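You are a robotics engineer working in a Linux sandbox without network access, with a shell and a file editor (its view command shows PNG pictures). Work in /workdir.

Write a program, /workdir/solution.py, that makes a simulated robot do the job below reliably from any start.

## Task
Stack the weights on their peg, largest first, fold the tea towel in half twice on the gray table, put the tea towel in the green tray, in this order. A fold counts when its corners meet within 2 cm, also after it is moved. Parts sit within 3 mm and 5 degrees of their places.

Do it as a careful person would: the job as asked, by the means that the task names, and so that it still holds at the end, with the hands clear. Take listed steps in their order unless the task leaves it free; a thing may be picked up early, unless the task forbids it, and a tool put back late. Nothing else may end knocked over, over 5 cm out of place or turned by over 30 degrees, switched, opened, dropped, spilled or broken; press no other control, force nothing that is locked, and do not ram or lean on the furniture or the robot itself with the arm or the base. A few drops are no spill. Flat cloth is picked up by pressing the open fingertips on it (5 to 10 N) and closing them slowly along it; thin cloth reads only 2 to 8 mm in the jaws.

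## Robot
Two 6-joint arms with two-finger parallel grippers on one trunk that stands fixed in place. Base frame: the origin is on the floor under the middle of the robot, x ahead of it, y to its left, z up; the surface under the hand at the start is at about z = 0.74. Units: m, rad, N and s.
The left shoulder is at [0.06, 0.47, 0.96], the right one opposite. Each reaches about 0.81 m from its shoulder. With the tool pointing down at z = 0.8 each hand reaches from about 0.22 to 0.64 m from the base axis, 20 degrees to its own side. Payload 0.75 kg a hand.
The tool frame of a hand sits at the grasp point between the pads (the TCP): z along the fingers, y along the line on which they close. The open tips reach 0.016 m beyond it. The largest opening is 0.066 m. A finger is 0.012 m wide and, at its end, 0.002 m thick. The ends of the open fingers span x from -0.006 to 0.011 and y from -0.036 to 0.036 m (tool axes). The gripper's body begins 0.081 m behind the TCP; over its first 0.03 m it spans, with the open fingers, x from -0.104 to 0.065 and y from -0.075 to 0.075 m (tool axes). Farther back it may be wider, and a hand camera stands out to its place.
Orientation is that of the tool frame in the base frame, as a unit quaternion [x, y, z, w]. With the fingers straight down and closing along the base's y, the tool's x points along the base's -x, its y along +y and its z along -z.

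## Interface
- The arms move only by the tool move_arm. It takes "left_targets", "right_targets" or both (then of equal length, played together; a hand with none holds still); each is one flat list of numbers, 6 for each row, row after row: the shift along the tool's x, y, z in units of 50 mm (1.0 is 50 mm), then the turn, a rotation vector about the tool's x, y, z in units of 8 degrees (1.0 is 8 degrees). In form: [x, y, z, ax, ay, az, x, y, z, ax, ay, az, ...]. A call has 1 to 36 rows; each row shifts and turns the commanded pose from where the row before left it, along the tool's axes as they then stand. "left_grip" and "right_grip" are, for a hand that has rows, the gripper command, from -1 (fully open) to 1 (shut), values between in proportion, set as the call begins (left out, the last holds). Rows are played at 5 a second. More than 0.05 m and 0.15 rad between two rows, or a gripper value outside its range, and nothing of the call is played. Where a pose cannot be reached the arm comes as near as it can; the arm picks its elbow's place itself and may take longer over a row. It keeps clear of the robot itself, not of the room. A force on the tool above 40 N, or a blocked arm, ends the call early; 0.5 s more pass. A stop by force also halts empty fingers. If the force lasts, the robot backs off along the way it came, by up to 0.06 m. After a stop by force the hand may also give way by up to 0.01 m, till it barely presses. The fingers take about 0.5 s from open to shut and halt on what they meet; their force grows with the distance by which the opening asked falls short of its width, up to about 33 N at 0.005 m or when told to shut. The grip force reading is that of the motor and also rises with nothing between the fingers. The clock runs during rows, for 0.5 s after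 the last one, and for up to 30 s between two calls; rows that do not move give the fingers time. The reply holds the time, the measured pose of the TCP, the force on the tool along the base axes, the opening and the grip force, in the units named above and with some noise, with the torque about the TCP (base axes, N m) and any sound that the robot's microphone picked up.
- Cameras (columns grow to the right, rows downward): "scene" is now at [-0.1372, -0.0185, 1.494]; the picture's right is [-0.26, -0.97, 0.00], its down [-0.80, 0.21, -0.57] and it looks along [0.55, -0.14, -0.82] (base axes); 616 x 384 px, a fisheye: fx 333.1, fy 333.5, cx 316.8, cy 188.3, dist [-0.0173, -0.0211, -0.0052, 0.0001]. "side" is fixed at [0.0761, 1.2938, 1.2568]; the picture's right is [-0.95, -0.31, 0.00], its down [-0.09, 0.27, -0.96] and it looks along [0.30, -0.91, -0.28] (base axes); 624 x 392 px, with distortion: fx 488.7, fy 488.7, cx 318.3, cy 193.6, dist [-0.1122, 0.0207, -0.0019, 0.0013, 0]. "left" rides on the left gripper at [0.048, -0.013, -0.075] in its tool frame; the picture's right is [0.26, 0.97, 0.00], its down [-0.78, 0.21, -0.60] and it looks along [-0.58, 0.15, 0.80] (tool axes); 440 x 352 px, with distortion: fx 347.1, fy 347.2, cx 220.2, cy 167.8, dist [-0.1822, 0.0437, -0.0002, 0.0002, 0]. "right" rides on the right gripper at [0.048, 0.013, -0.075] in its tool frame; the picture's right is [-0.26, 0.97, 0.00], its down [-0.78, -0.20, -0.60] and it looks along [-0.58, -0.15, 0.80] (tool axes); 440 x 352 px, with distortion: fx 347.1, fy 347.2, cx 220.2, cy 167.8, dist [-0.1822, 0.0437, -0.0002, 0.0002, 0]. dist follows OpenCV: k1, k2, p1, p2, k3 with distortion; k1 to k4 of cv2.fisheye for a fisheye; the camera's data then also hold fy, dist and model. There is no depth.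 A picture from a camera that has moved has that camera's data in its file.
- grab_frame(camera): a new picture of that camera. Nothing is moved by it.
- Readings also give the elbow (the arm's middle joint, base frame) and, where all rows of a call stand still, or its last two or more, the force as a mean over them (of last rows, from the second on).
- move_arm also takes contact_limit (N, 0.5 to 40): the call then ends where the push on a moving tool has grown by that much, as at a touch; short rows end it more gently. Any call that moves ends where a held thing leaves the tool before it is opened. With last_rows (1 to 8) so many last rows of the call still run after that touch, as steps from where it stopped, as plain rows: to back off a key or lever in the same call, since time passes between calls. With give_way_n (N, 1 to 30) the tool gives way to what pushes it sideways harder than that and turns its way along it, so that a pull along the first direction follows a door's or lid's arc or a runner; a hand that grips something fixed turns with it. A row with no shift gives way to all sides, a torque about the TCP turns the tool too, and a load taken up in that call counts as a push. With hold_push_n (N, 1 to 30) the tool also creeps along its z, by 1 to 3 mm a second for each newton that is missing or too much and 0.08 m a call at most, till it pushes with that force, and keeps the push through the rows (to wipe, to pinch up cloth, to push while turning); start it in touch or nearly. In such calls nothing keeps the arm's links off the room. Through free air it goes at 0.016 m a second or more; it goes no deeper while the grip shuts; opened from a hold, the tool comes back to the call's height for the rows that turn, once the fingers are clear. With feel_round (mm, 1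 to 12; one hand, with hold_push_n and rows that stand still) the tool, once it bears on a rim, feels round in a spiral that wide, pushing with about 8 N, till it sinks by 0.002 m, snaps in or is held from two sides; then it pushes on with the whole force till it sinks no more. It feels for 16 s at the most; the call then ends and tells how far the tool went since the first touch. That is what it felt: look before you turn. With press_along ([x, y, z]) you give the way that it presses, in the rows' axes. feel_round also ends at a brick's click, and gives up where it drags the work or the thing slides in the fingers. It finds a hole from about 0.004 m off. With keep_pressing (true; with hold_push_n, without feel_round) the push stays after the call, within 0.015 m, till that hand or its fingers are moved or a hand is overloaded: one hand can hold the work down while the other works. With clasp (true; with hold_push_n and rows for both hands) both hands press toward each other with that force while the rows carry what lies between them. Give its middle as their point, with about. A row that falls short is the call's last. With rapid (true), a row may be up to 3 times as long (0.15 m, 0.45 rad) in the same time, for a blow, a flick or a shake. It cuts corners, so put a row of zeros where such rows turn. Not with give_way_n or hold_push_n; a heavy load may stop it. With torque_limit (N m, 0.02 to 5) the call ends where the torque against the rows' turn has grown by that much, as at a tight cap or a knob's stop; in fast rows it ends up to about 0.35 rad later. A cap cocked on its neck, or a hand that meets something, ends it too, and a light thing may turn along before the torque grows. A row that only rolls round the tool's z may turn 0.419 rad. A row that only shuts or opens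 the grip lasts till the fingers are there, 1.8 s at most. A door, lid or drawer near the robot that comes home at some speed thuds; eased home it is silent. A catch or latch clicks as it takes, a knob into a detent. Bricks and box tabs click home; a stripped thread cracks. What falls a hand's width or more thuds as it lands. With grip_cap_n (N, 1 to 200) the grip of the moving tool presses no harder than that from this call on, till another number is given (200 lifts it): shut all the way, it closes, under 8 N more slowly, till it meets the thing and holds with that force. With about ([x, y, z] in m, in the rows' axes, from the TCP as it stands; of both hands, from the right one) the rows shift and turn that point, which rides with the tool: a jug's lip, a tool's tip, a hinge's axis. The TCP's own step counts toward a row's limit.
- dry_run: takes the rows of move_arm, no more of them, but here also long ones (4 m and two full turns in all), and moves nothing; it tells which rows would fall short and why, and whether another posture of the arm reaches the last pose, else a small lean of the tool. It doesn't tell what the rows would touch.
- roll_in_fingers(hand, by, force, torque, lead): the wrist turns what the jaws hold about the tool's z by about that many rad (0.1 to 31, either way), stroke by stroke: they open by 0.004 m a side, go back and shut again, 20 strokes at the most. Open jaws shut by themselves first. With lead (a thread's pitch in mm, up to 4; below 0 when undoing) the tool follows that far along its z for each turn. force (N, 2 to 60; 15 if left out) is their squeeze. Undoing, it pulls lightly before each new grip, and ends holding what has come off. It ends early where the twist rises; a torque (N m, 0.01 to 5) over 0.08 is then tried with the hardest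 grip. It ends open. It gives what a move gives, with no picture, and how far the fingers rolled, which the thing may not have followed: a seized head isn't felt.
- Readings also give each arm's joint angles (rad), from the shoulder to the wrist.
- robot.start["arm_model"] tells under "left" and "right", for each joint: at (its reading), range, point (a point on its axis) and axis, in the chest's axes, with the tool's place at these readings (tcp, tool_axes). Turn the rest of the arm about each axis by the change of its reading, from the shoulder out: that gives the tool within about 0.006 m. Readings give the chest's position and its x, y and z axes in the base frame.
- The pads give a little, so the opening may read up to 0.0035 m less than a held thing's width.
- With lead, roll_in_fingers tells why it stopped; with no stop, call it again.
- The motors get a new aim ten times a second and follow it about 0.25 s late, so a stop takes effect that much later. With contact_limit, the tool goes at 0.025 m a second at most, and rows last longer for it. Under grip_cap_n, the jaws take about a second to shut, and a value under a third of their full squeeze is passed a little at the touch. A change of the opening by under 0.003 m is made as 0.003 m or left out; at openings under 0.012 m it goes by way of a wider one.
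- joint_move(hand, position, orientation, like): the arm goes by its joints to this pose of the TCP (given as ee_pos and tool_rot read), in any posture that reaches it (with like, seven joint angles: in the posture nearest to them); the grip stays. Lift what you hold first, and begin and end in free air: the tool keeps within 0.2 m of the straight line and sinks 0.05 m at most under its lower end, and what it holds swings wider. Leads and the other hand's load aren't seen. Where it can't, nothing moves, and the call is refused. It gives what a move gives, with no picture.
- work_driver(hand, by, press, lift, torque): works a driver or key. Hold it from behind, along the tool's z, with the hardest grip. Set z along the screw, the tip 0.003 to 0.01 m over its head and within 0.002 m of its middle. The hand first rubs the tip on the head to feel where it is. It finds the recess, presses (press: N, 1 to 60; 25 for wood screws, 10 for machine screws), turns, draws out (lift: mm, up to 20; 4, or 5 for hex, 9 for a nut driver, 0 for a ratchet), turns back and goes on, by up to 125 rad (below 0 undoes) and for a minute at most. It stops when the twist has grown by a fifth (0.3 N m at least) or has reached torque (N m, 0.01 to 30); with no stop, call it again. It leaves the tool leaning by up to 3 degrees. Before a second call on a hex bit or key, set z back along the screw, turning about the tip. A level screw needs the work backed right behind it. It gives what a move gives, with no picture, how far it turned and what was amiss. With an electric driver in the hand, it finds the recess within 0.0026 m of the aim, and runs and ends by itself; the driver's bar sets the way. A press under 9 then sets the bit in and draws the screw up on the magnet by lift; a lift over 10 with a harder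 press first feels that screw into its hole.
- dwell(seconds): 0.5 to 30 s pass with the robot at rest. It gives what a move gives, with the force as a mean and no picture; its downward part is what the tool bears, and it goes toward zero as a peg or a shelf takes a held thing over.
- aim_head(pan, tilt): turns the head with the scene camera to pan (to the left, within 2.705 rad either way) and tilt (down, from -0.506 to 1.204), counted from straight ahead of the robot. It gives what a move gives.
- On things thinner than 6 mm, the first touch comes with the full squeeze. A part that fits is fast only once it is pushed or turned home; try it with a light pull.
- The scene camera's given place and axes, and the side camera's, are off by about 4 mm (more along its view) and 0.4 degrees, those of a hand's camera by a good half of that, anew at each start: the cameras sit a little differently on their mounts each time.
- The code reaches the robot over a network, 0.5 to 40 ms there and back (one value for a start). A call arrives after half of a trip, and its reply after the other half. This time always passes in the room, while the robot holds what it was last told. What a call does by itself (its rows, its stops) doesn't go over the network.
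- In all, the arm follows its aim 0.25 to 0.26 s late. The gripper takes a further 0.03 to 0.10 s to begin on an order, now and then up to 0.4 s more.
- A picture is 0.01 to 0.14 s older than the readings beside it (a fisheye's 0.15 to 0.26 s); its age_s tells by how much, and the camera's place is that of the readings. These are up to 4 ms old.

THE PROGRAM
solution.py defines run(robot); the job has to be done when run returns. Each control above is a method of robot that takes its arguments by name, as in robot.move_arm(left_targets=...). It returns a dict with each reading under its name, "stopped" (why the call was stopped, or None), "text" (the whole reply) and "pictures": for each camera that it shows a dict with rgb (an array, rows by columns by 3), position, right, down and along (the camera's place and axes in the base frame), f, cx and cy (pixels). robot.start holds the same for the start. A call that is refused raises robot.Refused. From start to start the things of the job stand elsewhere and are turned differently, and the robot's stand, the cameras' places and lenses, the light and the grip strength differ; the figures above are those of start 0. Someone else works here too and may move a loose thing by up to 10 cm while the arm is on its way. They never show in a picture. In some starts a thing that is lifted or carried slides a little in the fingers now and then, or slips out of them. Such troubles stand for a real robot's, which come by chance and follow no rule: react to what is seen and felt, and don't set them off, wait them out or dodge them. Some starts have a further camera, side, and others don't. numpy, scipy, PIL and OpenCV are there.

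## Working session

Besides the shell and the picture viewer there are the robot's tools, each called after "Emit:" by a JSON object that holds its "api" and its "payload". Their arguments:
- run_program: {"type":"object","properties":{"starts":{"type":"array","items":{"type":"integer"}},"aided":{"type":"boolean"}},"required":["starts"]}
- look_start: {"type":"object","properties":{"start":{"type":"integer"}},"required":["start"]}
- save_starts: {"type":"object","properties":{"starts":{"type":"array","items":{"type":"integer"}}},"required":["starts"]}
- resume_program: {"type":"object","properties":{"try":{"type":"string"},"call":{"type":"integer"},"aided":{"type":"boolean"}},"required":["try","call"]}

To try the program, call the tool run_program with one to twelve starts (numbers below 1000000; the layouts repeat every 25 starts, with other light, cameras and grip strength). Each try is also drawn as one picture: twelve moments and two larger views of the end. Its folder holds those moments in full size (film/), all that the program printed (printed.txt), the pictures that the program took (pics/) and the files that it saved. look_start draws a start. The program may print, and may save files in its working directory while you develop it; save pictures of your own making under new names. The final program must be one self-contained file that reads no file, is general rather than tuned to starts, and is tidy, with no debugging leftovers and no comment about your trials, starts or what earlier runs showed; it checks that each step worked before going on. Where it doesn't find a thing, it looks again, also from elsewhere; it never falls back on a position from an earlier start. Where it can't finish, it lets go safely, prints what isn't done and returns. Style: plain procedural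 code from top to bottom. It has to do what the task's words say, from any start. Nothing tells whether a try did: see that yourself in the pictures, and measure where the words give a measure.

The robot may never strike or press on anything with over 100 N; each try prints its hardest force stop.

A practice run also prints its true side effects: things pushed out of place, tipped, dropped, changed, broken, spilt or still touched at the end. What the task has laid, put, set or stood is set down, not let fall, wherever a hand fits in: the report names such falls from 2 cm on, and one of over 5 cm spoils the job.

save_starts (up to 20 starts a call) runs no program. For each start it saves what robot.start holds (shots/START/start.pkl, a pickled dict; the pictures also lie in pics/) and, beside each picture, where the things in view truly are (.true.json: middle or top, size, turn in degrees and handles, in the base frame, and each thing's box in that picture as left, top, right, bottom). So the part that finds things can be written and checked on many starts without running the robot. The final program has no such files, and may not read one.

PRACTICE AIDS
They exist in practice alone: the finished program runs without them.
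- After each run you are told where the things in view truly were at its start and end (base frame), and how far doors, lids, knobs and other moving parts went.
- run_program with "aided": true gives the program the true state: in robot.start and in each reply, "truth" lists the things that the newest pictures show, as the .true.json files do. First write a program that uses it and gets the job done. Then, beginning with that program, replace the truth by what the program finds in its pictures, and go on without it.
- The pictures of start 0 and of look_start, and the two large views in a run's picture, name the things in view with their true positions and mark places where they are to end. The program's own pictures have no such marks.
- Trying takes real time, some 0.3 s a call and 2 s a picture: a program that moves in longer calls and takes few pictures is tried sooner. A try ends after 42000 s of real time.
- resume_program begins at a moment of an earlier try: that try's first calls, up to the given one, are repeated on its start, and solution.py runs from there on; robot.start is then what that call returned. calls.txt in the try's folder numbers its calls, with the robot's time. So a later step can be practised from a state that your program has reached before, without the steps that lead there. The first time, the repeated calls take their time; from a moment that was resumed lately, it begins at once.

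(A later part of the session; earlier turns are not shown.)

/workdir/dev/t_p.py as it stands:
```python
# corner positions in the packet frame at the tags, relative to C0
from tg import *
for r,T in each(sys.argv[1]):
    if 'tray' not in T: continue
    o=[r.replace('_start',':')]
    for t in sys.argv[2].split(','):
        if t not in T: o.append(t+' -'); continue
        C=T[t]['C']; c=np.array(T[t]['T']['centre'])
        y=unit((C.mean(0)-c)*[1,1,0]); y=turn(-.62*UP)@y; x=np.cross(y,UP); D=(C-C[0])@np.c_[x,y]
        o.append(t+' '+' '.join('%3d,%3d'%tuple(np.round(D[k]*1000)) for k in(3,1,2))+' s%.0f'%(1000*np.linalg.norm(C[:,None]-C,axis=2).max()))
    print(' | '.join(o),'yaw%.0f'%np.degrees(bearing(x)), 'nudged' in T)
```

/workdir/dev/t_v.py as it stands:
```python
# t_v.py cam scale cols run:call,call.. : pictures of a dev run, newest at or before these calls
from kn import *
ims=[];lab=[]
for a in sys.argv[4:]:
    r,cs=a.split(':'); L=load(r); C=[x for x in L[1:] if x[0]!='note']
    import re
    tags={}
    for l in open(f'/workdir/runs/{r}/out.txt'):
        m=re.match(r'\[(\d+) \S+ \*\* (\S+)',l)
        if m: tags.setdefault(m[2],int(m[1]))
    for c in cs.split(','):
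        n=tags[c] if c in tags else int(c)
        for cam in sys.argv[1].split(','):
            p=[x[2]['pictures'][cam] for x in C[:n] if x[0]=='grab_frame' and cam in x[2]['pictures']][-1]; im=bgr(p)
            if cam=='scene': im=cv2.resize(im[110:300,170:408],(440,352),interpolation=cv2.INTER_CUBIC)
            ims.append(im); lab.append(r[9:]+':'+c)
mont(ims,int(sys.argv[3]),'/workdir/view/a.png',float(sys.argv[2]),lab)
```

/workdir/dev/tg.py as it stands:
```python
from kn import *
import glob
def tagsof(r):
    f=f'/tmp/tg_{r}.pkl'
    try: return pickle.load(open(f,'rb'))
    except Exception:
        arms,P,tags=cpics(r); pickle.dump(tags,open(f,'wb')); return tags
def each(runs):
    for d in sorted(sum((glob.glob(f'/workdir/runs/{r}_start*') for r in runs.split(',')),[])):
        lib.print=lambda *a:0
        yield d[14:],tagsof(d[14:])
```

```bash
cd /workdir; cd dev && python3 t_p.py 056 fold2,tray; grep -E "## (seen|peg|grip|set) stand|place|stopped" ../runs/056_start252/out.txt | cut -c1-150| head -20; for d in ../runs/056_*; do echo -n "${d#../runs/}: "; grep -E "SWIV|thud|\] aside|Not done|rucks|shoved|r-shut" $d/out.txt | sed -E 's/^\[[^]]*\] //; s/\*\* r-shut.*(\[[0-9., ]+\]) *$/w\1/' | tr '\n' ' '; echo; done
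```

```text
056:242 | fold2  -1,-12   7, -5   0,  0 s14 | tray   2,-16   5, -6  -4, -3 s16 yaw-8 False
056:244 | fold2   0,-13   7, -7   2, -3 s13 | tray   0,-12   6, -8  -4,-11 s13 yaw3 False
056:245 | fold2  -1,-13   6, -6   1, -1 s14 | tray  -1,-14   5, -7  -4, -5 s14 yaw-1 False
056:246 | fold2  -1,-13   7,-10   1, -5 s13 | tray   0,-14   5,-11  -4,-11 s14 yaw-4 False
056:248 | fold2   0,-11   3, -8  -6, -3 s12 | tray  -2,-13   1,-10 -12,-12 s18 yaw23 False
056:249 | fold2  -1,-13   5, -6   1,  0 s14 | tray  -1,-14   3,-10  -7,-13 s16 yaw-3 False
056:250 | fold2  -2,-13   5,-10  -2, -6 s13 | tray  -1,-12   3,-10  -6, -9 s13 yaw-12 False
056:251 | fold2   3,-13   7, -7   3, -3 s13 | tray   3,-11   4, -9  -4,-12 s14 yaw-1 False
056:252 | fold2  -2,-12   5,-11   3,-104 s104 | tray   1,-14   4,-10   1, -7 s14 yaw-7 False
056:253 | fold2  -2,-12   5, -8   1, -3 s12 | tray  -1,-13   4, -9  -4, -9 s13 yaw15 False
056:254 | fold2   1,-14   4, -9  -2, -4 s14 | tray  -1,-15   3,-11  -9,-14 s17 yaw11 False
056:260 | fold2   3,-12   3,-11  -1,-11 s13 | tray   4,-10   1,-12  -7,-15 s17 yaw-13 False
[48 61s] ## seen stand w66.0 F [-7,1,0] err [0.0,1.6,-0.5] tilt 0/0
[52 67s] ## peg stand w66.0 F [-4,2,0] err [1.0,1.6,1.5] tilt 1/0
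[52 67s] place [0. 0. 0.] [ 0.001  0.    -0.046]
[96 126s] ## peg stand w66.0 F [6,-2,0] err [1.8,2.5,1.3] tilt 1/0
[137 178s] ## peg stand w66.0 F [5,-1,-2] err [-0.0,1.4,1.5] tilt 0/0
[163 216s] ## peg stand w66.0 F [-7,1,1] err [-0.1,1.4,1.4] tilt 0/0
[225 288s] ## peg stand w65.5 F [-2,1,-2] err [0.2,1.8,2.0] tilt 1/0
[268 341s] ## peg stand w65.8 F [-6,1,0] err [-1.4,1.6,1.6] tilt 1/0
[308 392s] ## peg stand w66.0 F [-2,1,0] err [-0.5,1.6,1.6] tilt 0/0
056_start242: rucks [1,3] w[1.8, 2.2] shoved -1 
056_start244: rucks [0,0] w[1.9, 2.2] shoved -1 
056_start245: rucks [1,1] w[2.1, 2.1] shoved 0 
056_start246: rucks [0,1] w[2.1, 2.3] shoved -1 
056_start248: rucks [1,-2] w[2.2, 2.2] shoved -1 
056_start249: aside [293,178,752] [40,0,4] 0.04 rucks [1,0] w[1.9, 2.3] shoved 4 
056_start250: rucks [1,2] w[2.2, 2.0] shoved 0 
056_start251: rucks [2,2] w[2.1, 2.4] shoved 0 
056_start252: aside [426,319,750] [0,0,6] 0.006 rucks [1,0] w[2.2, 2.7] shoved -2 
056_start253: rucks [1,1] w[2.3, 1.9] w[2.3, 1.9] w[2.3, 2.3] shoved 1 
056_start254: rucks [1,2] w[2.1, 2.1] shoved -1 
056_start260: rucks [2,1] w[2.0, 2.2] shoved 0 
```

```bash
cd /workdir/dev && grep -E "\*\*|\] (out|aim)" ../runs/056_start252/out.txt | cut -c1-170; n=$(grep -E "\] out " ../runs/056_start252/out.txt | sed -E 's/^\[([0-9]+).*/\1/'); python3 t_v.py left,scene 1.0 4 056_start252:up,$n,half,down,fold2,t-end
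```

```text
[312 396s] ** flat pairs [[-316,10,0],[-315,10,-1]] e [0,443,-1] spread 552 at [554,206] 0.743 1.0 [66.0, 66.0] [[556,191,740],[553,-222,740]]
[323 414s] ** pinch pairs [[-278,10,0],[-277,11,-1]] e [-1,444,-1] spread 532 at [554,207] 0.756 0.92 [7.2, 4.3] 
[327 422s] ** hang pairs [[-10,12,2],[-11,14,1]] e [-1,440,-2] spread 453 at [249,227] 0.95 0.07 [2.1, 2.1] [[254,216,936],[254,-195,939]]
[330 426s] ** fold1 pairs [[1,12,0],[-1,13,1]] e [-5,442,-1] spread 455 at [312,225] 0.77 0.5 [2.1, 2.1] 
[339 439s] ** r-open pairs [[2,11,0],[-49,-6,20]] e [-4,428,-10] spread 437 at [320,214] 0.888 0.35 [2.2, 54.8] 
[343 442s] ** r-mid pairs [[2,11,0],[-60,-19,20]] e [-5,419,-10] spread 435 at [320,214] 0.886 0.35 [2.2, 17.8] 
[346 444s] ** r-in pairs [[2,11,0],[-55,-22,18]] e [-8,420,-9] spread 438 at [320,214] 0.886 0.35 [2.2, 17.8] 
[350 446s] ** r-shut pairs [[2,11,0],[-57,-22,19]] e [-8,420,-10] spread 437 at [320,214] 0.887 0.35 [2.2, 2.7] 
[356 455s] ** up pairs [[0,12,0],[-11,-4,68]] e [-51,290,-217] spread 392 at [300,-57] 1.013 0.32 [65.6, 2.6] 
[359 458s] out [164,-986,0] held [1,0,3]
[363 461s] ** half pairs [[0,12,0],[-23,20,68]] e [-51,160,-79] spread 197 at [300,-57] 0.865 0.27 [65.6, 2.4] 
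[364 461s] aim [1,2,0] [2,0,4] [2,0,4]
[368 464s] ** down pairs [[0,12,0],[-30,92,33]] e [-31,70,-30] spread 131 at [300,-57] 0.802 0.26 [65.6, 2.4] [[1,-1,1],[-4,-4,1]]
[372 468s] ** fold2 pairs [[0,12,0],[-14,92,-1]] e [-14,50,-7] spread 104 at [300,-57] 0.773 0.26 [65.6, 66.0] 
[387 486s] ** t-ready pairs [[0,12,0],[-14,92,-1]] e [-14,50,-7] spread 104 at [300,-57] 0.773 0.26 [66.0] [[389,-261,740],[0,0,2]]
[390 492s] ** t-in pairs [[0,13,0],[-15,91,-1]] e [-14,49,-7] spread 103 at [300,-57] 0.773 0.26 [66.0] 
[396 496s] ** t-shut pairs [[1,12,0],[-14,93,-2]] e [-14,50,-7] spread 105 at [300,-58] 0.796 0.25 [6.7] 
[400 502s] ** t-end pairs [[2,14,0],[4,-3,-2]] e [-2,2,-5] spread 14 at [589,-309] 0.816 0.24 [6.6] [[718,-334,740],[676,-449,740],[638,-497,740],[902,-432,0],[216,-976,0
[404 504s] ** t-down pairs [[1,14,0],[3,-3,-2]] e [-2,2,-5] spread 14 at [589,-309] 0.791 0.24 [6.4] 
[409 511s] ** tray pairs [[1,14,0],[3,-3,-2]] e [-2,2,-5] spread 14 at [589,-309] 0.777 0.26 [66.0] 
```

View /workdir/view/a.png

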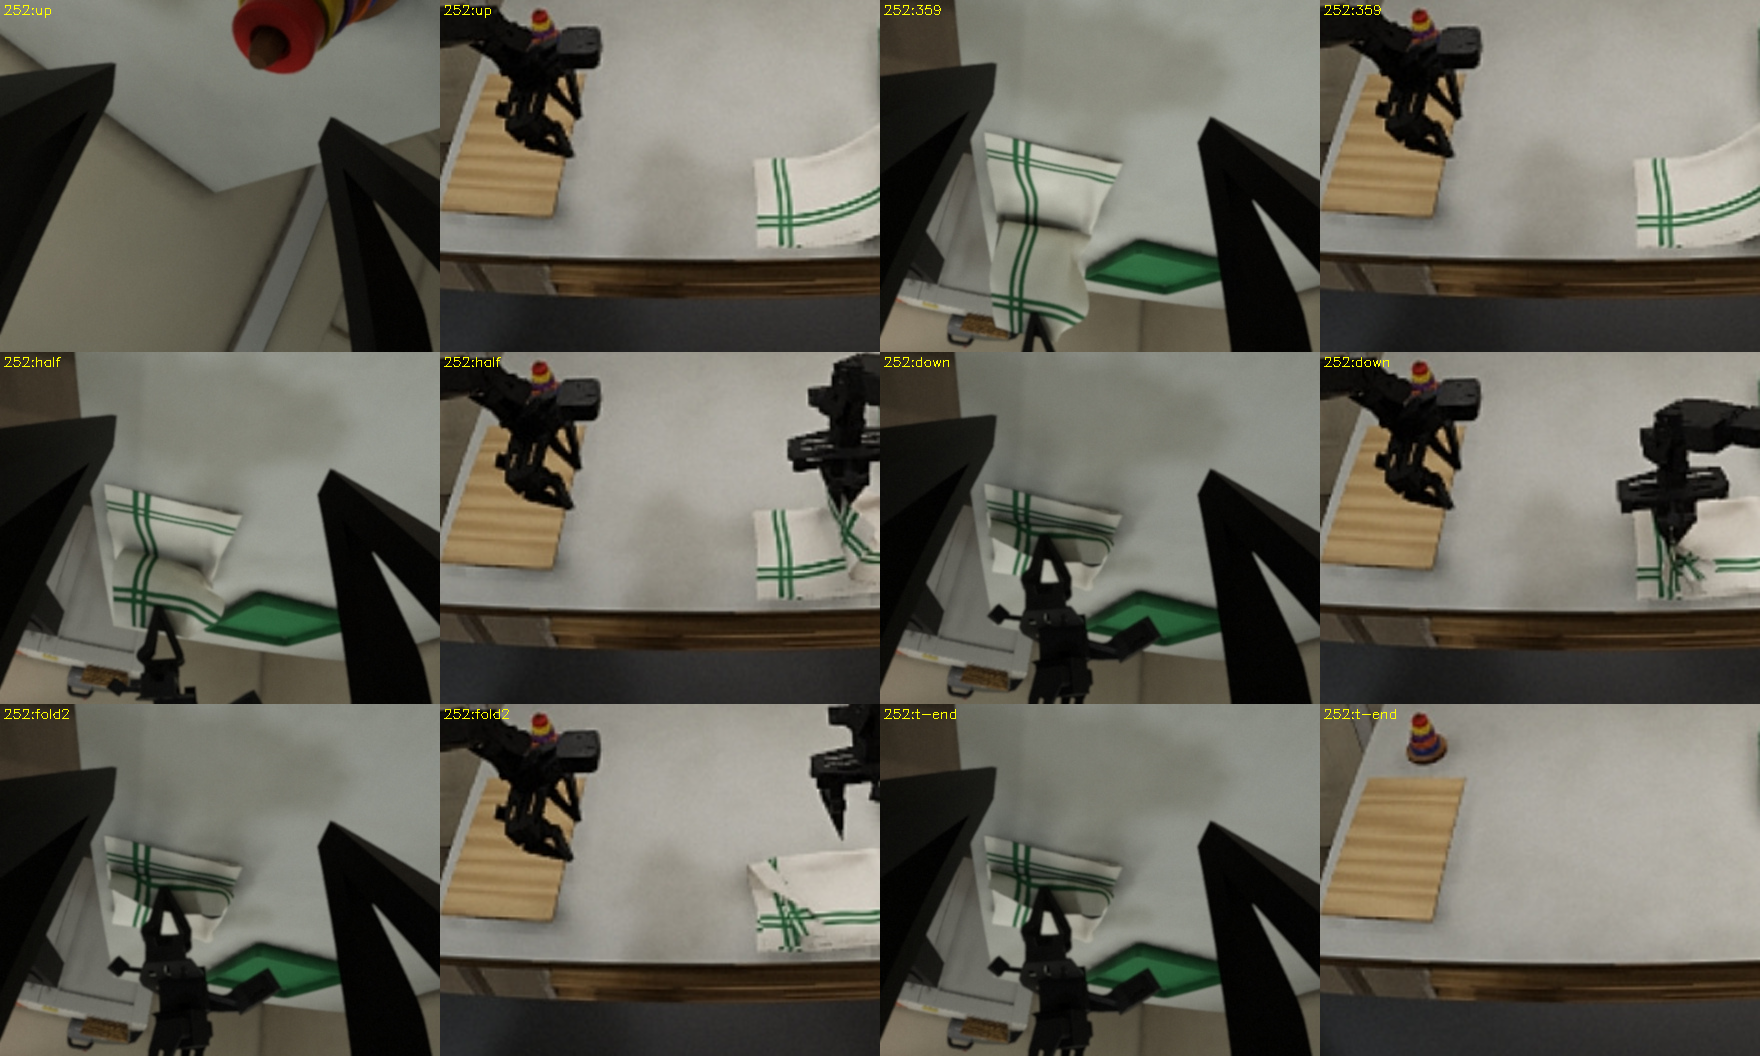

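```bash
cd /workdir && ls && wc -l src/* && cat src/60_towel.py
```

```text
bak
dev
exp
final_046.py
final_050.py
pics
runs
shots
solution.py
src
src_033
src_037
src_045
src_046
src_049
src_050
src_051
src_052
src_056
start0
view
   54 src/10_head.py
  213 src/20_geom.py
  155 src/30_motion.py
  132 src/35_scene.py
   27 src/36_stripes.py
  215 src/40_calib.py
  137 src/45_solids.py
  371 src/50_weights.py
  403 src/60_towel.py
   27 src/70_main.py
 1734 total
# ---------------------------------------------------------------- holding cloth

def holds_cloth(arm):
    return 0.0008 < arm["width"] < 0.012


def press_down(robot, arms, push):
    """Lower the fingertips till each hand pushes with about that force."""
    stiffness = np.array([43, 265, 227, 78, 37, 10.0])
    for attempt in range(5):
        plans = []
        for arm in arms:
            lack = push - (arm["force"][2] if attempt else 2.0)
            if abs(lack) > 2.5:
                aim = inverse(arm, arm["aim"], arm["q"])
                step = forward(arm, arm["q"])[1][:3].T @ (-min(lack, 12) * UP) / stiffness
                plans.append((arm, [forward(arm, aim + part * step)[0] for part in (0.35, 0.7, 1.0)]))
        if not plans:
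            break
        demand(play(robot, plans))


def feel_down(robot, arm):
    """Lower the hand in small steps till it touches something."""
    limit = max(arm["force"][2], 2.0) + 6.0
    for _ in range(8):
        demand(play(robot, [(arm, [shifted(arm["aim"], -depth * UP) for depth in (0.002, 0.004)])]))
        if arm["force"][2] > limit:
            break


def close_slowly(robot, arms, widths):
    """Close the jaws step by step. Returns whether nothing slipped on the way."""
    aims, smooth = [(arm, [arm["aim"]]) for arm in arms], True
    for width in widths:
        if play(robot, aims, [width] * len(arms), grip_cap_n=30):
            play(robot, aims, [width] * len(arms))
            smooth = False
    return smooth


def drag_cloth(robot, arm, point, shift, yaw):
    """Press the open fingertips on the cloth and slide it over the table."""
    pose = leaned_out(arm, on_table(point), attitude(yaw), np.cross(UP, heading(yaw)), 0.02)
    go(robot, arm, shifted(pose, 0.17 * UP), shifted(pose, 0.04 * UP), width=0.05)
    go(robot, arm, shifted(pose, 0.008 * UP), speed=0.06)
    press_down(robot, [arm], 9)
    play(robot, [(arm, [shifted(arm["aim"], part * shift) for part in np.linspace(0.1, 1, 10)])])
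    go(robot, arm, shifted(arm["pose"], 0.04 * UP), speed=0.06)
    park(robot, [arm])


def rolled(out, roll, lean=0.0):
    """Tool axes that close along `out`, with the hand tipped over that way by `roll` and the fingers leaning ahead."""
    return turn(roll * np.cross(UP, out)) @ attitude(bearing(np.cross(UP, out)), lean)


# ---------------------------------------------------------------- folding the towel

def flat_towel_crossings(picture):
    """The crossings of the stripes as [left, right] of [near, far], or None."""
    towel = find_flat_towel(picture)
    if towel is None:
        return None
    along = towel["axes"][0] * np.sign(towel["axes"][0][1])
    across = np.cross(along, UP)
    found = [find_crossing(picture, towel["middle"] + side * (TOWEL_LENGTH / 2 - STRIPE_INSET) * along
                           + far * (TOWEL_WIDTH / 2 - STRIPE_INSET) * across, along, across)
             for side in (1, -1) for far in (-1, 1)]
    hidden = [k for k, place in enumerate(found) if place is None]
    if len(hidden) > 1:
        return None
    for k in hidden:
        found[k] = found[k ^ 1] + found[k ^ 2] - found[k ^ 3]
    return np.reshape(found, (2, 2, 3))


def pinch_middle_line(robot, arms, head, stack):
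    """Pinch the flat towel at both ends of its long middle line. Returns the picture taken beforehand."""
    for push, opening in ((13, 0.041), (14, 0.043), (15, 0.044), (16, 0.045), (17, 0.046), (18, 0.047)):
        park(robot, arms)
        picture = scene_picture(robot, head)
        crossings = flat_towel_crossings(picture)
        if crossings is None:
            look_aside(robot, picture)
            continue
        along = unit(crossings[0].mean(0) - crossings[1].mean(0))
        across = np.cross(along, UP)
        rucks = CROSSING_SPAN - (crossings[:, 1] - crossings[:, 0]) @ across
        print('rucks', mm(rucks))  #D
        if rucks.max() > 0.011:
            k = rucks.argmax()
            drag_cloth(robot, arms[k], crossings[k, 0], -(rucks[k] + 0.012) * across, bearing(across))
            continue
        grasps = []
        for arm, ends, side, inset, lean in zip(arms, crossings, (1, -1), (PINCH_INSET - 0.0015, PINCH_INSET), (0.2, 0.5)):
            point = on_table(ends.mean(0) + 0.002 * across + side * (STRIPE_INSET - inset) * along)
            poses = [leaned_out(arm, point, attitude(bearing(-side * along), lean - less), across, 0.02)
                     for less in np.arange(0, 0.55, 0.1)]
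            grasps.append((arm, max(poses, key=lambda pose: min(hand_gap(pose, opening, stack), 0.01))))
            print('gaps', mm([hand_gap(pose, opening, stack) for pose in poses]))  #D
        report(robot, arms, 'flat', [carry(pose, FINGERTIPS) for _, pose in grasps])  #D
        demand(travel(robot, [(arm, [shifted(pose, 0.17 * UP), shifted(pose, 0.06 * UP)]) for arm, pose in grasps],
                      widths=[opening] * 2))
        check = scene_picture(robot, head)
        if all(find_crossing(check, place, along, across, 0.005) is None for place in crossings[:, 0]):
            continue
        demand(travel(robot, [(arm, [shifted(pose, 0.006 * UP)]) for arm, pose in grasps], speed=0.08))
        press_down(robot, arms, push)
        smooth = close_slowly(robot, arms, [*np.linspace(opening, 0.014, 4)[1:], 0.0])
        report(robot, arms, 'pinch')  #D
        if smooth and all(holds_cloth(arm) for arm in arms):
            return picture
        set_jaws(robot, arms, opening)
    raise Trouble("could not pinch the flat towel")


def fold_lengthwise(robot, arms, corner):
    """Lift the towel by its middle line and lay it down doubled, with its open right corners at the given place."""
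    left, right = (fingertips(arm) for arm in arms)
    square = turn(np.cross(unit(left - right), LEFT)[2] * UP)
    starts = [corner - 0.04 * AHEAD + (PINCH_INSET + span) * LEFT for span in (np.linalg.norm(left - right), 0.0)]
    holds = [(arm, on_table(fingertips(arm)), start, square @ arm["pose"][:3, :3]) for arm, start in zip(arms, starts)]
    demand(travel(robot, [(arm, [leaned_out(arm, here + lift, axes, AHEAD) for lift in ([0, 0, 0.12], [-0.02, 0, 0.2])])
                          for arm, here, _, axes in holds], speed=0.1))
    demand(travel(robot, [(arm, [leaned_out(arm, start + [-0.015, 0, 0.2], axes)]) for arm, _, start, axes in holds],
                  speed=0.12, rest=2))
    report(robot, arms, 'hang', [fingertips(arm) for arm in arms])  #D
    slope = [[-0.015, 0, 0.157], [0.01, 0, 0.14], [0.058, 0, 0.13], [0.16, 0, 0.027], [0.178, 0, 0.013]]
    demand(travel(robot, [(arm, [leaned_out(arm, start + step, axes, AHEAD) for step in slope])
                          for arm, _, start, axes in holds], speed=0.1))
    report(robot, arms, 'fold1')  #D
    if not all(holds_cloth(arm) for arm in arms):
        raise Trouble("the towel slipped from the fingers during the first fold")


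def take_right_end(robot, arms, corner):
    """Stand the strip's right end on edge; the left hand holds it up while the right slides down to clamp both layers."""
    left, right = arms
    hinge = unit(corner - on_table(fingertips(left)))
    upward, inward, _ = turn(hinge * 1.5).T
    normal = np.cross(inward, upward)
    foot = corner + 0.006 * UP
    lying, standing = right["pose"], frame(foot, pointing(0.81 * inward - 0.58 * upward, -normal))
    go(robot, right, *[tips_at(foot + turn(hinge * 1.5 * part) @ [0.145, PINCH_INSET, 0], between(lying, standing, part)[:3, :3])
                       for part in (0.25, 0.5, 0.75, 1.0)], speed=0.1)
    set_jaws(robot, [left], OPENING, rows=1)
    crease, fingers = foot + 0.045 * inward + 0.133 * upward, -0.64 * inward - 0.76 * upward
    clamp = leaned_out(left, crease, pointing(fingers, normal), unit(np.cross(fingers, crease - left["shoulder"])), 0.0)
    back = -clamp[:3, 2]
    go(robot, left, shifted(left["pose"], 0.12 * UP), shifted(clamp, 0.07 * back + 0.03 * UP),
       shifted(clamp, 0.05 * back), speed=0.15)
    go(robot, left, shifted(clamp, -0.003 * inward), speed=0.08)
    close_slowly(robot, [left], [0.02, 0.0])
    if not holds_cloth(left):
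        raise Trouble("the left hand missed the towel's crease")
    level = frame(foot, pointing(np.cos(END_LEAN) * inward + np.sin(END_LEAN) * upward, -normal))

    def astride(depth, height, part=1.0):
        return tips_at(foot + depth * inward + height * upward + 0.004 * normal, between(standing, level, part)[:3, :3])

    for depth, least in ((0.034, 0.0019), (0.047, 0.0019), (0.057, 0.0018), (0.047, 0.0017)):
        set_jaws(robot, [right], 0.055, rows=1)
        report(robot, arms, 'r-open')  #D
        go(robot, right, astride(depth - 0.003, 0.122, 0.6), astride(depth, 0.102), speed=0.07)
        set_jaws(robot, [right], 0.018, rows=1)
        report(robot, arms, 'r-mid')  #D
        go(robot, right, astride(END_DEPTH, END_HOLD), speed=0.05)
        report(robot, arms, 'r-in')  #D
        close_slowly(robot, [right], [0.0, 0.0])
        report(robot, arms, 'r-shut')  #D
        if holds_cloth(right) and right["width"] > least:
            break
        set_jaws(robot, [right], OPENING, rows=1)
        go(robot, right, astride(-0.03, END_HOLD), astride(-0.03, 0.16, 0.5), astride(PINCH_INSET, 0.16, 0.5), speed=0.1)
    else:
        raise Trouble("the right hand missed the towel's end")
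    set_jaws(robot, [left], OPENING, rows=1)
    go(robot, left, shifted(left["pose"], 0.05 * back + 0.03 * UP),
       frame([corner[0] + 0.08, 0.2, TABLE_Z + 0.16], attitude(-np.pi / 2, 0.4)))


def end_offset(picture, arm, across):
    """How far the held end's crossing is seen from its usual place under the fingertips."""
    usual = fingertips(arm) - 0.0275 * across - 0.011 * UP
    place = find_crossing(picture, usual, UP, across, 0.02)
    return np.zeros(3) if place is None else place - usual


def fold_across(robot, arms, head, target):
    """Draw the strip by its right end till the left corners lie at the target, then lay that end onto them."""
    (left, right), out = arms, -LEFT

    def hold(point, roll=0.0):
        return leaned_out(right, point, rolled(out, roll, END_LEAN))

    def crossing_near(point, height, radius):
        place = find_crossing(scene_picture(robot, head), on_table(point, height), out, np.cross(UP, out), radius)
        if place is None:
            place = find_crossing(hand_picture(robot, left), on_table(point, height), out, np.cross(UP, out), radius)
        return place

    def over(point, way, height):
        aside = offset @ across
        return hold(on_table(point + (0.03 - aside) * across + (way - 0.45 * aside + 0.8 * offset[2]) * out, height))

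    top = on_table(target + END_HOLD * AHEAD + 0.274 * out, 0.24)
    go(robot, right, hold(on_table(fingertips(right) + 0.04 * LEFT + 0.05 * AHEAD, 0.14), 0.9), hold(top, 0.2), speed=0.1)
    for _ in range(4):
        lower = crossing_near(target + 0.04 * AHEAD + 0.02 * out, 0.003, 0.07)
        if lower is None or not holds_cloth(right):
            raise Trouble("lost the towel while drawing it into place")
        lack = (target + 0.034 * out - lower) @ out
        report(robot, arms, 'up')  #D
        if lack < 0.006:
            break
        top = top + lack * out
        go(robot, right, hold(top, 0.2), speed=0.1)
    out = stripe_way(scene_picture(robot, head), lower, out)
    across, offset = np.cross(UP, out), np.zeros(3)
    go(robot, right, over(lower, 0.206, 0.2), over(lower, 0.148, 0.15), speed=0.1)
    first = end_offset(hand_picture(robot, left), right, across)
    offset = first if abs(first @ across) < 0.012 else offset
    print('out', mm(out), 'held', mm(first))  #D
    go(robot, right, over(lower, 0.196, 0.19), over(lower, 0.138, 0.15), over(lower, 0.078, 0.09), speed=0.1, rest=2)
    picture = hand_picture(robot, left)
    report(robot, arms, 'half')  #D
    second, moved = end_offset(picture, right, across), crossing_near(lower, 0.003, 0.02)
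    # Stripes that wander between the two looks belong to a drooping corner.
    offset = second if abs((second - first) @ across) < 0.0035 else offset
    lower = lower if moved is None else moved
    seen = find_crossing(picture, lower, out, across, 0.006)
    print('aim', seen is not None and mm(seen - lower), mm(offset), mm(second))  #D
    aim = lower if seen is None else lower + ((seen - lower) @ across) * across
    go(robot, right, over(aim, 0.025, 0.035), over(aim, 0.01, 0.019), speed=0.06)
    settle(robot, [(right, over(aim, 0.01, 0.019))], within=0.0015, tries=3)
    hand_picture(robot, arms[0])  #D
    report(robot, arms, 'down', [fingertips(right) - carry(over(aim, 0.01, 0.019), FINGERTIPS), right['force'] / 1000])  #D
    set_jaws(robot, [right], OPENING, rows=1)
    go(robot, right, over(aim, 0.01, 0.07), over(aim, 0.1, 0.15), speed=0.1)
    report(robot, arms, 'fold2')  #D
    upper = crossing_near(lower, 0.007, 0.035)
    if upper is None or np.linalg.norm((upper - lower)[:2]) > 0.02:
        raise Trouble("the towel's corners do not meet")
    return upper, out


def fold_towel(robot, arms, head, stand):
    """Fold the towel twice, clear of the tray and the stack. Returns where its stripes cross and the way to its last crease."""
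    picture = pinch_middle_line(robot, arms, head, stack_points(stand, len(WEIGHTS)))
    tray, edge = find_tray(picture), find_table_edge(picture)
    rim = box_points(tray, TRAY_HALF, TRAY_HEIGHT) if tray else np.zeros((0, 3))
    for near in np.arange(0.31, 0.235, -0.01):
        bound = rim[rim[:, 0] < near + 0.18, 1].max(initial=-1.0)
        if bound < -0.34 or near < edge + 0.025:
            break
    end = max(-0.21, bound + 0.01, -0.17 - max(0.0, near - 0.26))
    if stand[0, 3] < near + 0.26:
        end = min(end, stand[1, 3] - 0.07 - TOWEL_LENGTH)
    corner = on_table([max(near, 0.265), end])
    wrist = near + END_HOLD - arms[1]["wrist"] * np.sin(END_LEAN) - arms[1]["shoulder"][0]
    limit = arms[1]["shoulder"][1] + np.sqrt((REACH - 0.008) ** 2 - wrist ** 2) + END_DEPTH
    print('plan', edge, near, bound, end, limit)  #D
    fold_lengthwise(robot, arms, corner)
    take_right_end(robot, arms, corner)
    return fold_across(robot, arms, head, on_table([near, np.clip(bound + 0.36, limit - 0.03, limit)]))


# ---------------------------------------------------------------- into the tray

def take_crease(robot, arm, crease, out, roll, clearance):
    """Slide the lower finger under the crease of the folded towel and close the jaws on all layers."""
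    axes = rolled(out, roll)
    side = np.array([0, -np.sign(axes[2, 1]) / 2, 0])

    def lower_tip_at(depth, height, width=OPENING):
        return frame(on_table(crease - depth * out, height) - axes @ (FINGERTIPS + width * side), axes)

    zigzag = (0.004, 0.01), (0.013, -0.01), (0.021, 0.01), (0.028, -0.01), (0.03, 0.01), (0.03, 0.0)
    go(robot, arm, lower_tip_at(-0.014, 0.1), width=OPENING)
    go(robot, arm, lower_tip_at(-0.014, 0.012), speed=0.1)
    feel_down(robot, arm)
    height = carry(arm["pose"], FINGERTIPS + OPENING * side)[2] - TABLE_Z + clearance
    go(robot, arm, lower_tip_at(-0.014, height), speed=0.05, free=False)
    settle(robot, [(arm, lower_tip_at(-0.014, height))])
    report(robot, [arm], 't-ready', [crease, height * UP])  #D
    for _ in range(3):
        strokes = [shifted(lower_tip_at(depth, height), sway * np.cross(UP, out)) for depth, sway in zigzag]
        if not try_go(robot, arm, *strokes, speed=0.025, free=False, contact_limit=12):
            break
        height += 0.002
        go(robot, arm, shifted(arm["pose"], 0.004 * UP), speed=0.05, free=False)
    report(robot, [arm], 't-in')  #D
    for width, depth, lift in ((0.04, 0.032, 0.012), (0.018, 0.035, 0.022), (0.0, 0.037, 0.03)):
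        pose = lower_tip_at(depth, height + lift, width)
        for _ in range(2):
            if not try_go(robot, arm, pose, width=width, speed=0.05, rest=0, free=False, grip_cap_n=30):
                break
    set_jaws(robot, [arm], 0.0, rows=1)
    report(robot, [arm], 't-shut')  #D
    return holds_cloth(arm)


def trailing(path, way):
    """The direction that a towel, drawn along this path like a trailer, has at each of its points."""
    ways = []
    for start, end in zip(path, path[1:]):
        for _ in range(20):
            way = unit(0.14 * way + (end - start) / 20)
        ways.append(way)
    return ways


def path_into(tray, here, way):
    """Waypoints and the hand's directions by which the towel is drawn over the tray's short side and ends up along the tray."""
    middle, axis = tray["middle"], tray["axis"]
    across, choices = np.cross(UP, axis), []
    for before in (0.135, 0.1, 0.07):
        for swerve in np.arange(-0.06, 0.061, 0.01):
            path = [here, middle - before * axis + swerve * across, middle + 0.02 * axis + 0.6 * swerve * across,
                    middle + CREASE_PLACE * axis]
            ways = trailing(path, way)
            path[-1] = path[-1] + CREASE_PLACE * (ways[-1] @ across + CREASE_STEER / 2) * across
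            cost = max(0.15, abs(ways[-1] @ across)) + abs(swerve) - 0.5 * before + max(0.0, 0.35 - unit(path[1] - here) @ way)
            choices.append((cost, path[1:], [ways[0], *(turn(CREASE_STEER * UP) @ way for way in ways[1:])]))
    return min(choices, key=lambda choice: choice[0])[1:]


def grasp_folded(robot, arms, head, crossing, out):
    """Take the folded towel by its last crease, having drawn it away from the tray if the hand has no room. Returns the tray."""
    (left, right), misses = arms, 0
    for attempt in range(8):
        park(robot, arms)
        picture = scene_picture(robot, head)
        tray, found = find_tray(picture), find_crossing(picture, crossing, out, np.cross(UP, out), 0.12)
        if tray is None or found is None:
            look_aside(robot, picture)
            continue
        crossing, out = found, stripe_way(picture, found, out)
        across = np.cross(UP, out)
        crease = on_table(crossing + 0.036 * across + 0.178 * out)
        rim = box_points(tray, TRAY_HALF, TRAY_HEIGHT) - crease
        room = (rim @ out)[np.abs(rim @ across) < 0.045].min(initial=1.0)
        print('room', room, mm(out))  #D
        if room < 0.12 and attempt < 3:
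            drag_cloth(robot, left, crossing + 0.025 * across, (room - 0.165) * out, bearing(out))
            crossing = crossing + 0.7 * (room - 0.165) * out
            report(robot, arms, 'nudged')  #D
            continue
        held = take_crease(robot, right, crease, out, np.interp(room, [0.075, 0.15], [0.65, 1.0]), 0.001 if misses else 0.003)
        picture = scene_picture(robot, head)
        found = find_crossing(picture, crossing - 0.015 * out, out, across, 0.025)
        shoved = 0.0 if found is None else (crossing - found) @ out
        print('shoved', mm(shoved))  #D
        if held and shoved < 0.008 + 0.003 * misses:
            return find_tray(picture, tray)
        misses += 1
        set_jaws(robot, [right], OPENING, rows=1)
        go(robot, right, shifted(right["pose"], 0.04 * out), speed=0.06)
    raise Trouble("could not grasp the folded towel")


def lies_in_tray(picture, tray):
    """Whether the tray's middle is covered and its rim is bare."""
    tray = find_tray(picture, tray)
    points = box_points(tray, TRAY_HALF - 0.004, TRAY_HEIGHT - 0.004)
    green = sample(greenness(balanced(picture["rgb"])), project(picture, points[None]))[0] > 0.15
    depth = depth_in(tray, TRAY_HALF, points)
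    print('in tray', green[depth < 0.009].mean(), green[depth > 0.05].mean())  #D
    return green[depth < 0.009].mean() > 0.8 and green[depth > 0.05].mean() < 0.3


def put_in_tray(robot, arms, head, crossing, out):
    """Draw the folded towel by its crease over the tray's rim, low and briskly so that its layers keep together."""
    right, tray = arms[1], grasp_folded(robot, arms, head, crossing, out)

    def hold(point, height, way, roll):
        for give in np.arange(0, CREASE_TILT + roll, 0.03):
            axes = turn(min(give, CREASE_TILT) * way) @ rolled(way, min(roll, roll + CREASE_TILT - give))
            if overreach(right, tips_at(on_table(point, height), axes)) < -0.01:
                break
        return leaned_out(right, on_table(point, height), axes)

    here, out = on_table(fingertips(right)), -heading(bearing(right["pose"][:3, 2]))
    (gate, inside, end), ways = path_into(tray, here, out)
    way = ways[2]
    go(robot, right, hold(here + 0.03 * unit(gate - here), 0.06, out, 0.7), hold(gate, 0.065, ways[0], 0.7),
       hold(inside, 0.06, ways[1], 0.7), hold(end - 0.003 * way, 0.05, way, 0.65), speed=0.16)
    report(robot, [right], 't-end', [gate, inside, end, *ways])  #D
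    seen = find_tray(scene_picture(robot, head), tray)
    if np.linalg.norm(seen["middle"] - tray["middle"]) > 0.025:
        lifted, tray, way = hold(end - 0.15 * way, 0.26, way, 0.2), seen, seen["axis"]
        end = tray["middle"] + CREASE_PLACE * way
        slope = (0.2, 0.26), (0.19, 0.21), (0.0, 0.06)
        go(robot, right, lifted, *[hold(end - back * way, height, way, 0.2) for back, height in slope], speed=0.1)
    go(robot, right, hold(end, 0.03, way, 0.3), hold(end, 0.017, way, 0.2), speed=0.08)
    report(robot, [right], 't-down')  #D
    set_jaws(robot, [right], 0.03, rows=1)
    go(robot, right, hold(end + 0.005 * way, 0.035, way, 0.2), hold(end + 0.01 * way, 0.1, way, 0.2), speed=0.08)
    park(robot, arms)
    report(robot, [right], 'tray')  #D
    if not lies_in_tray(scene_picture(robot, head), tray):
        raise Trouble("the towel does not lie within the tray")
```

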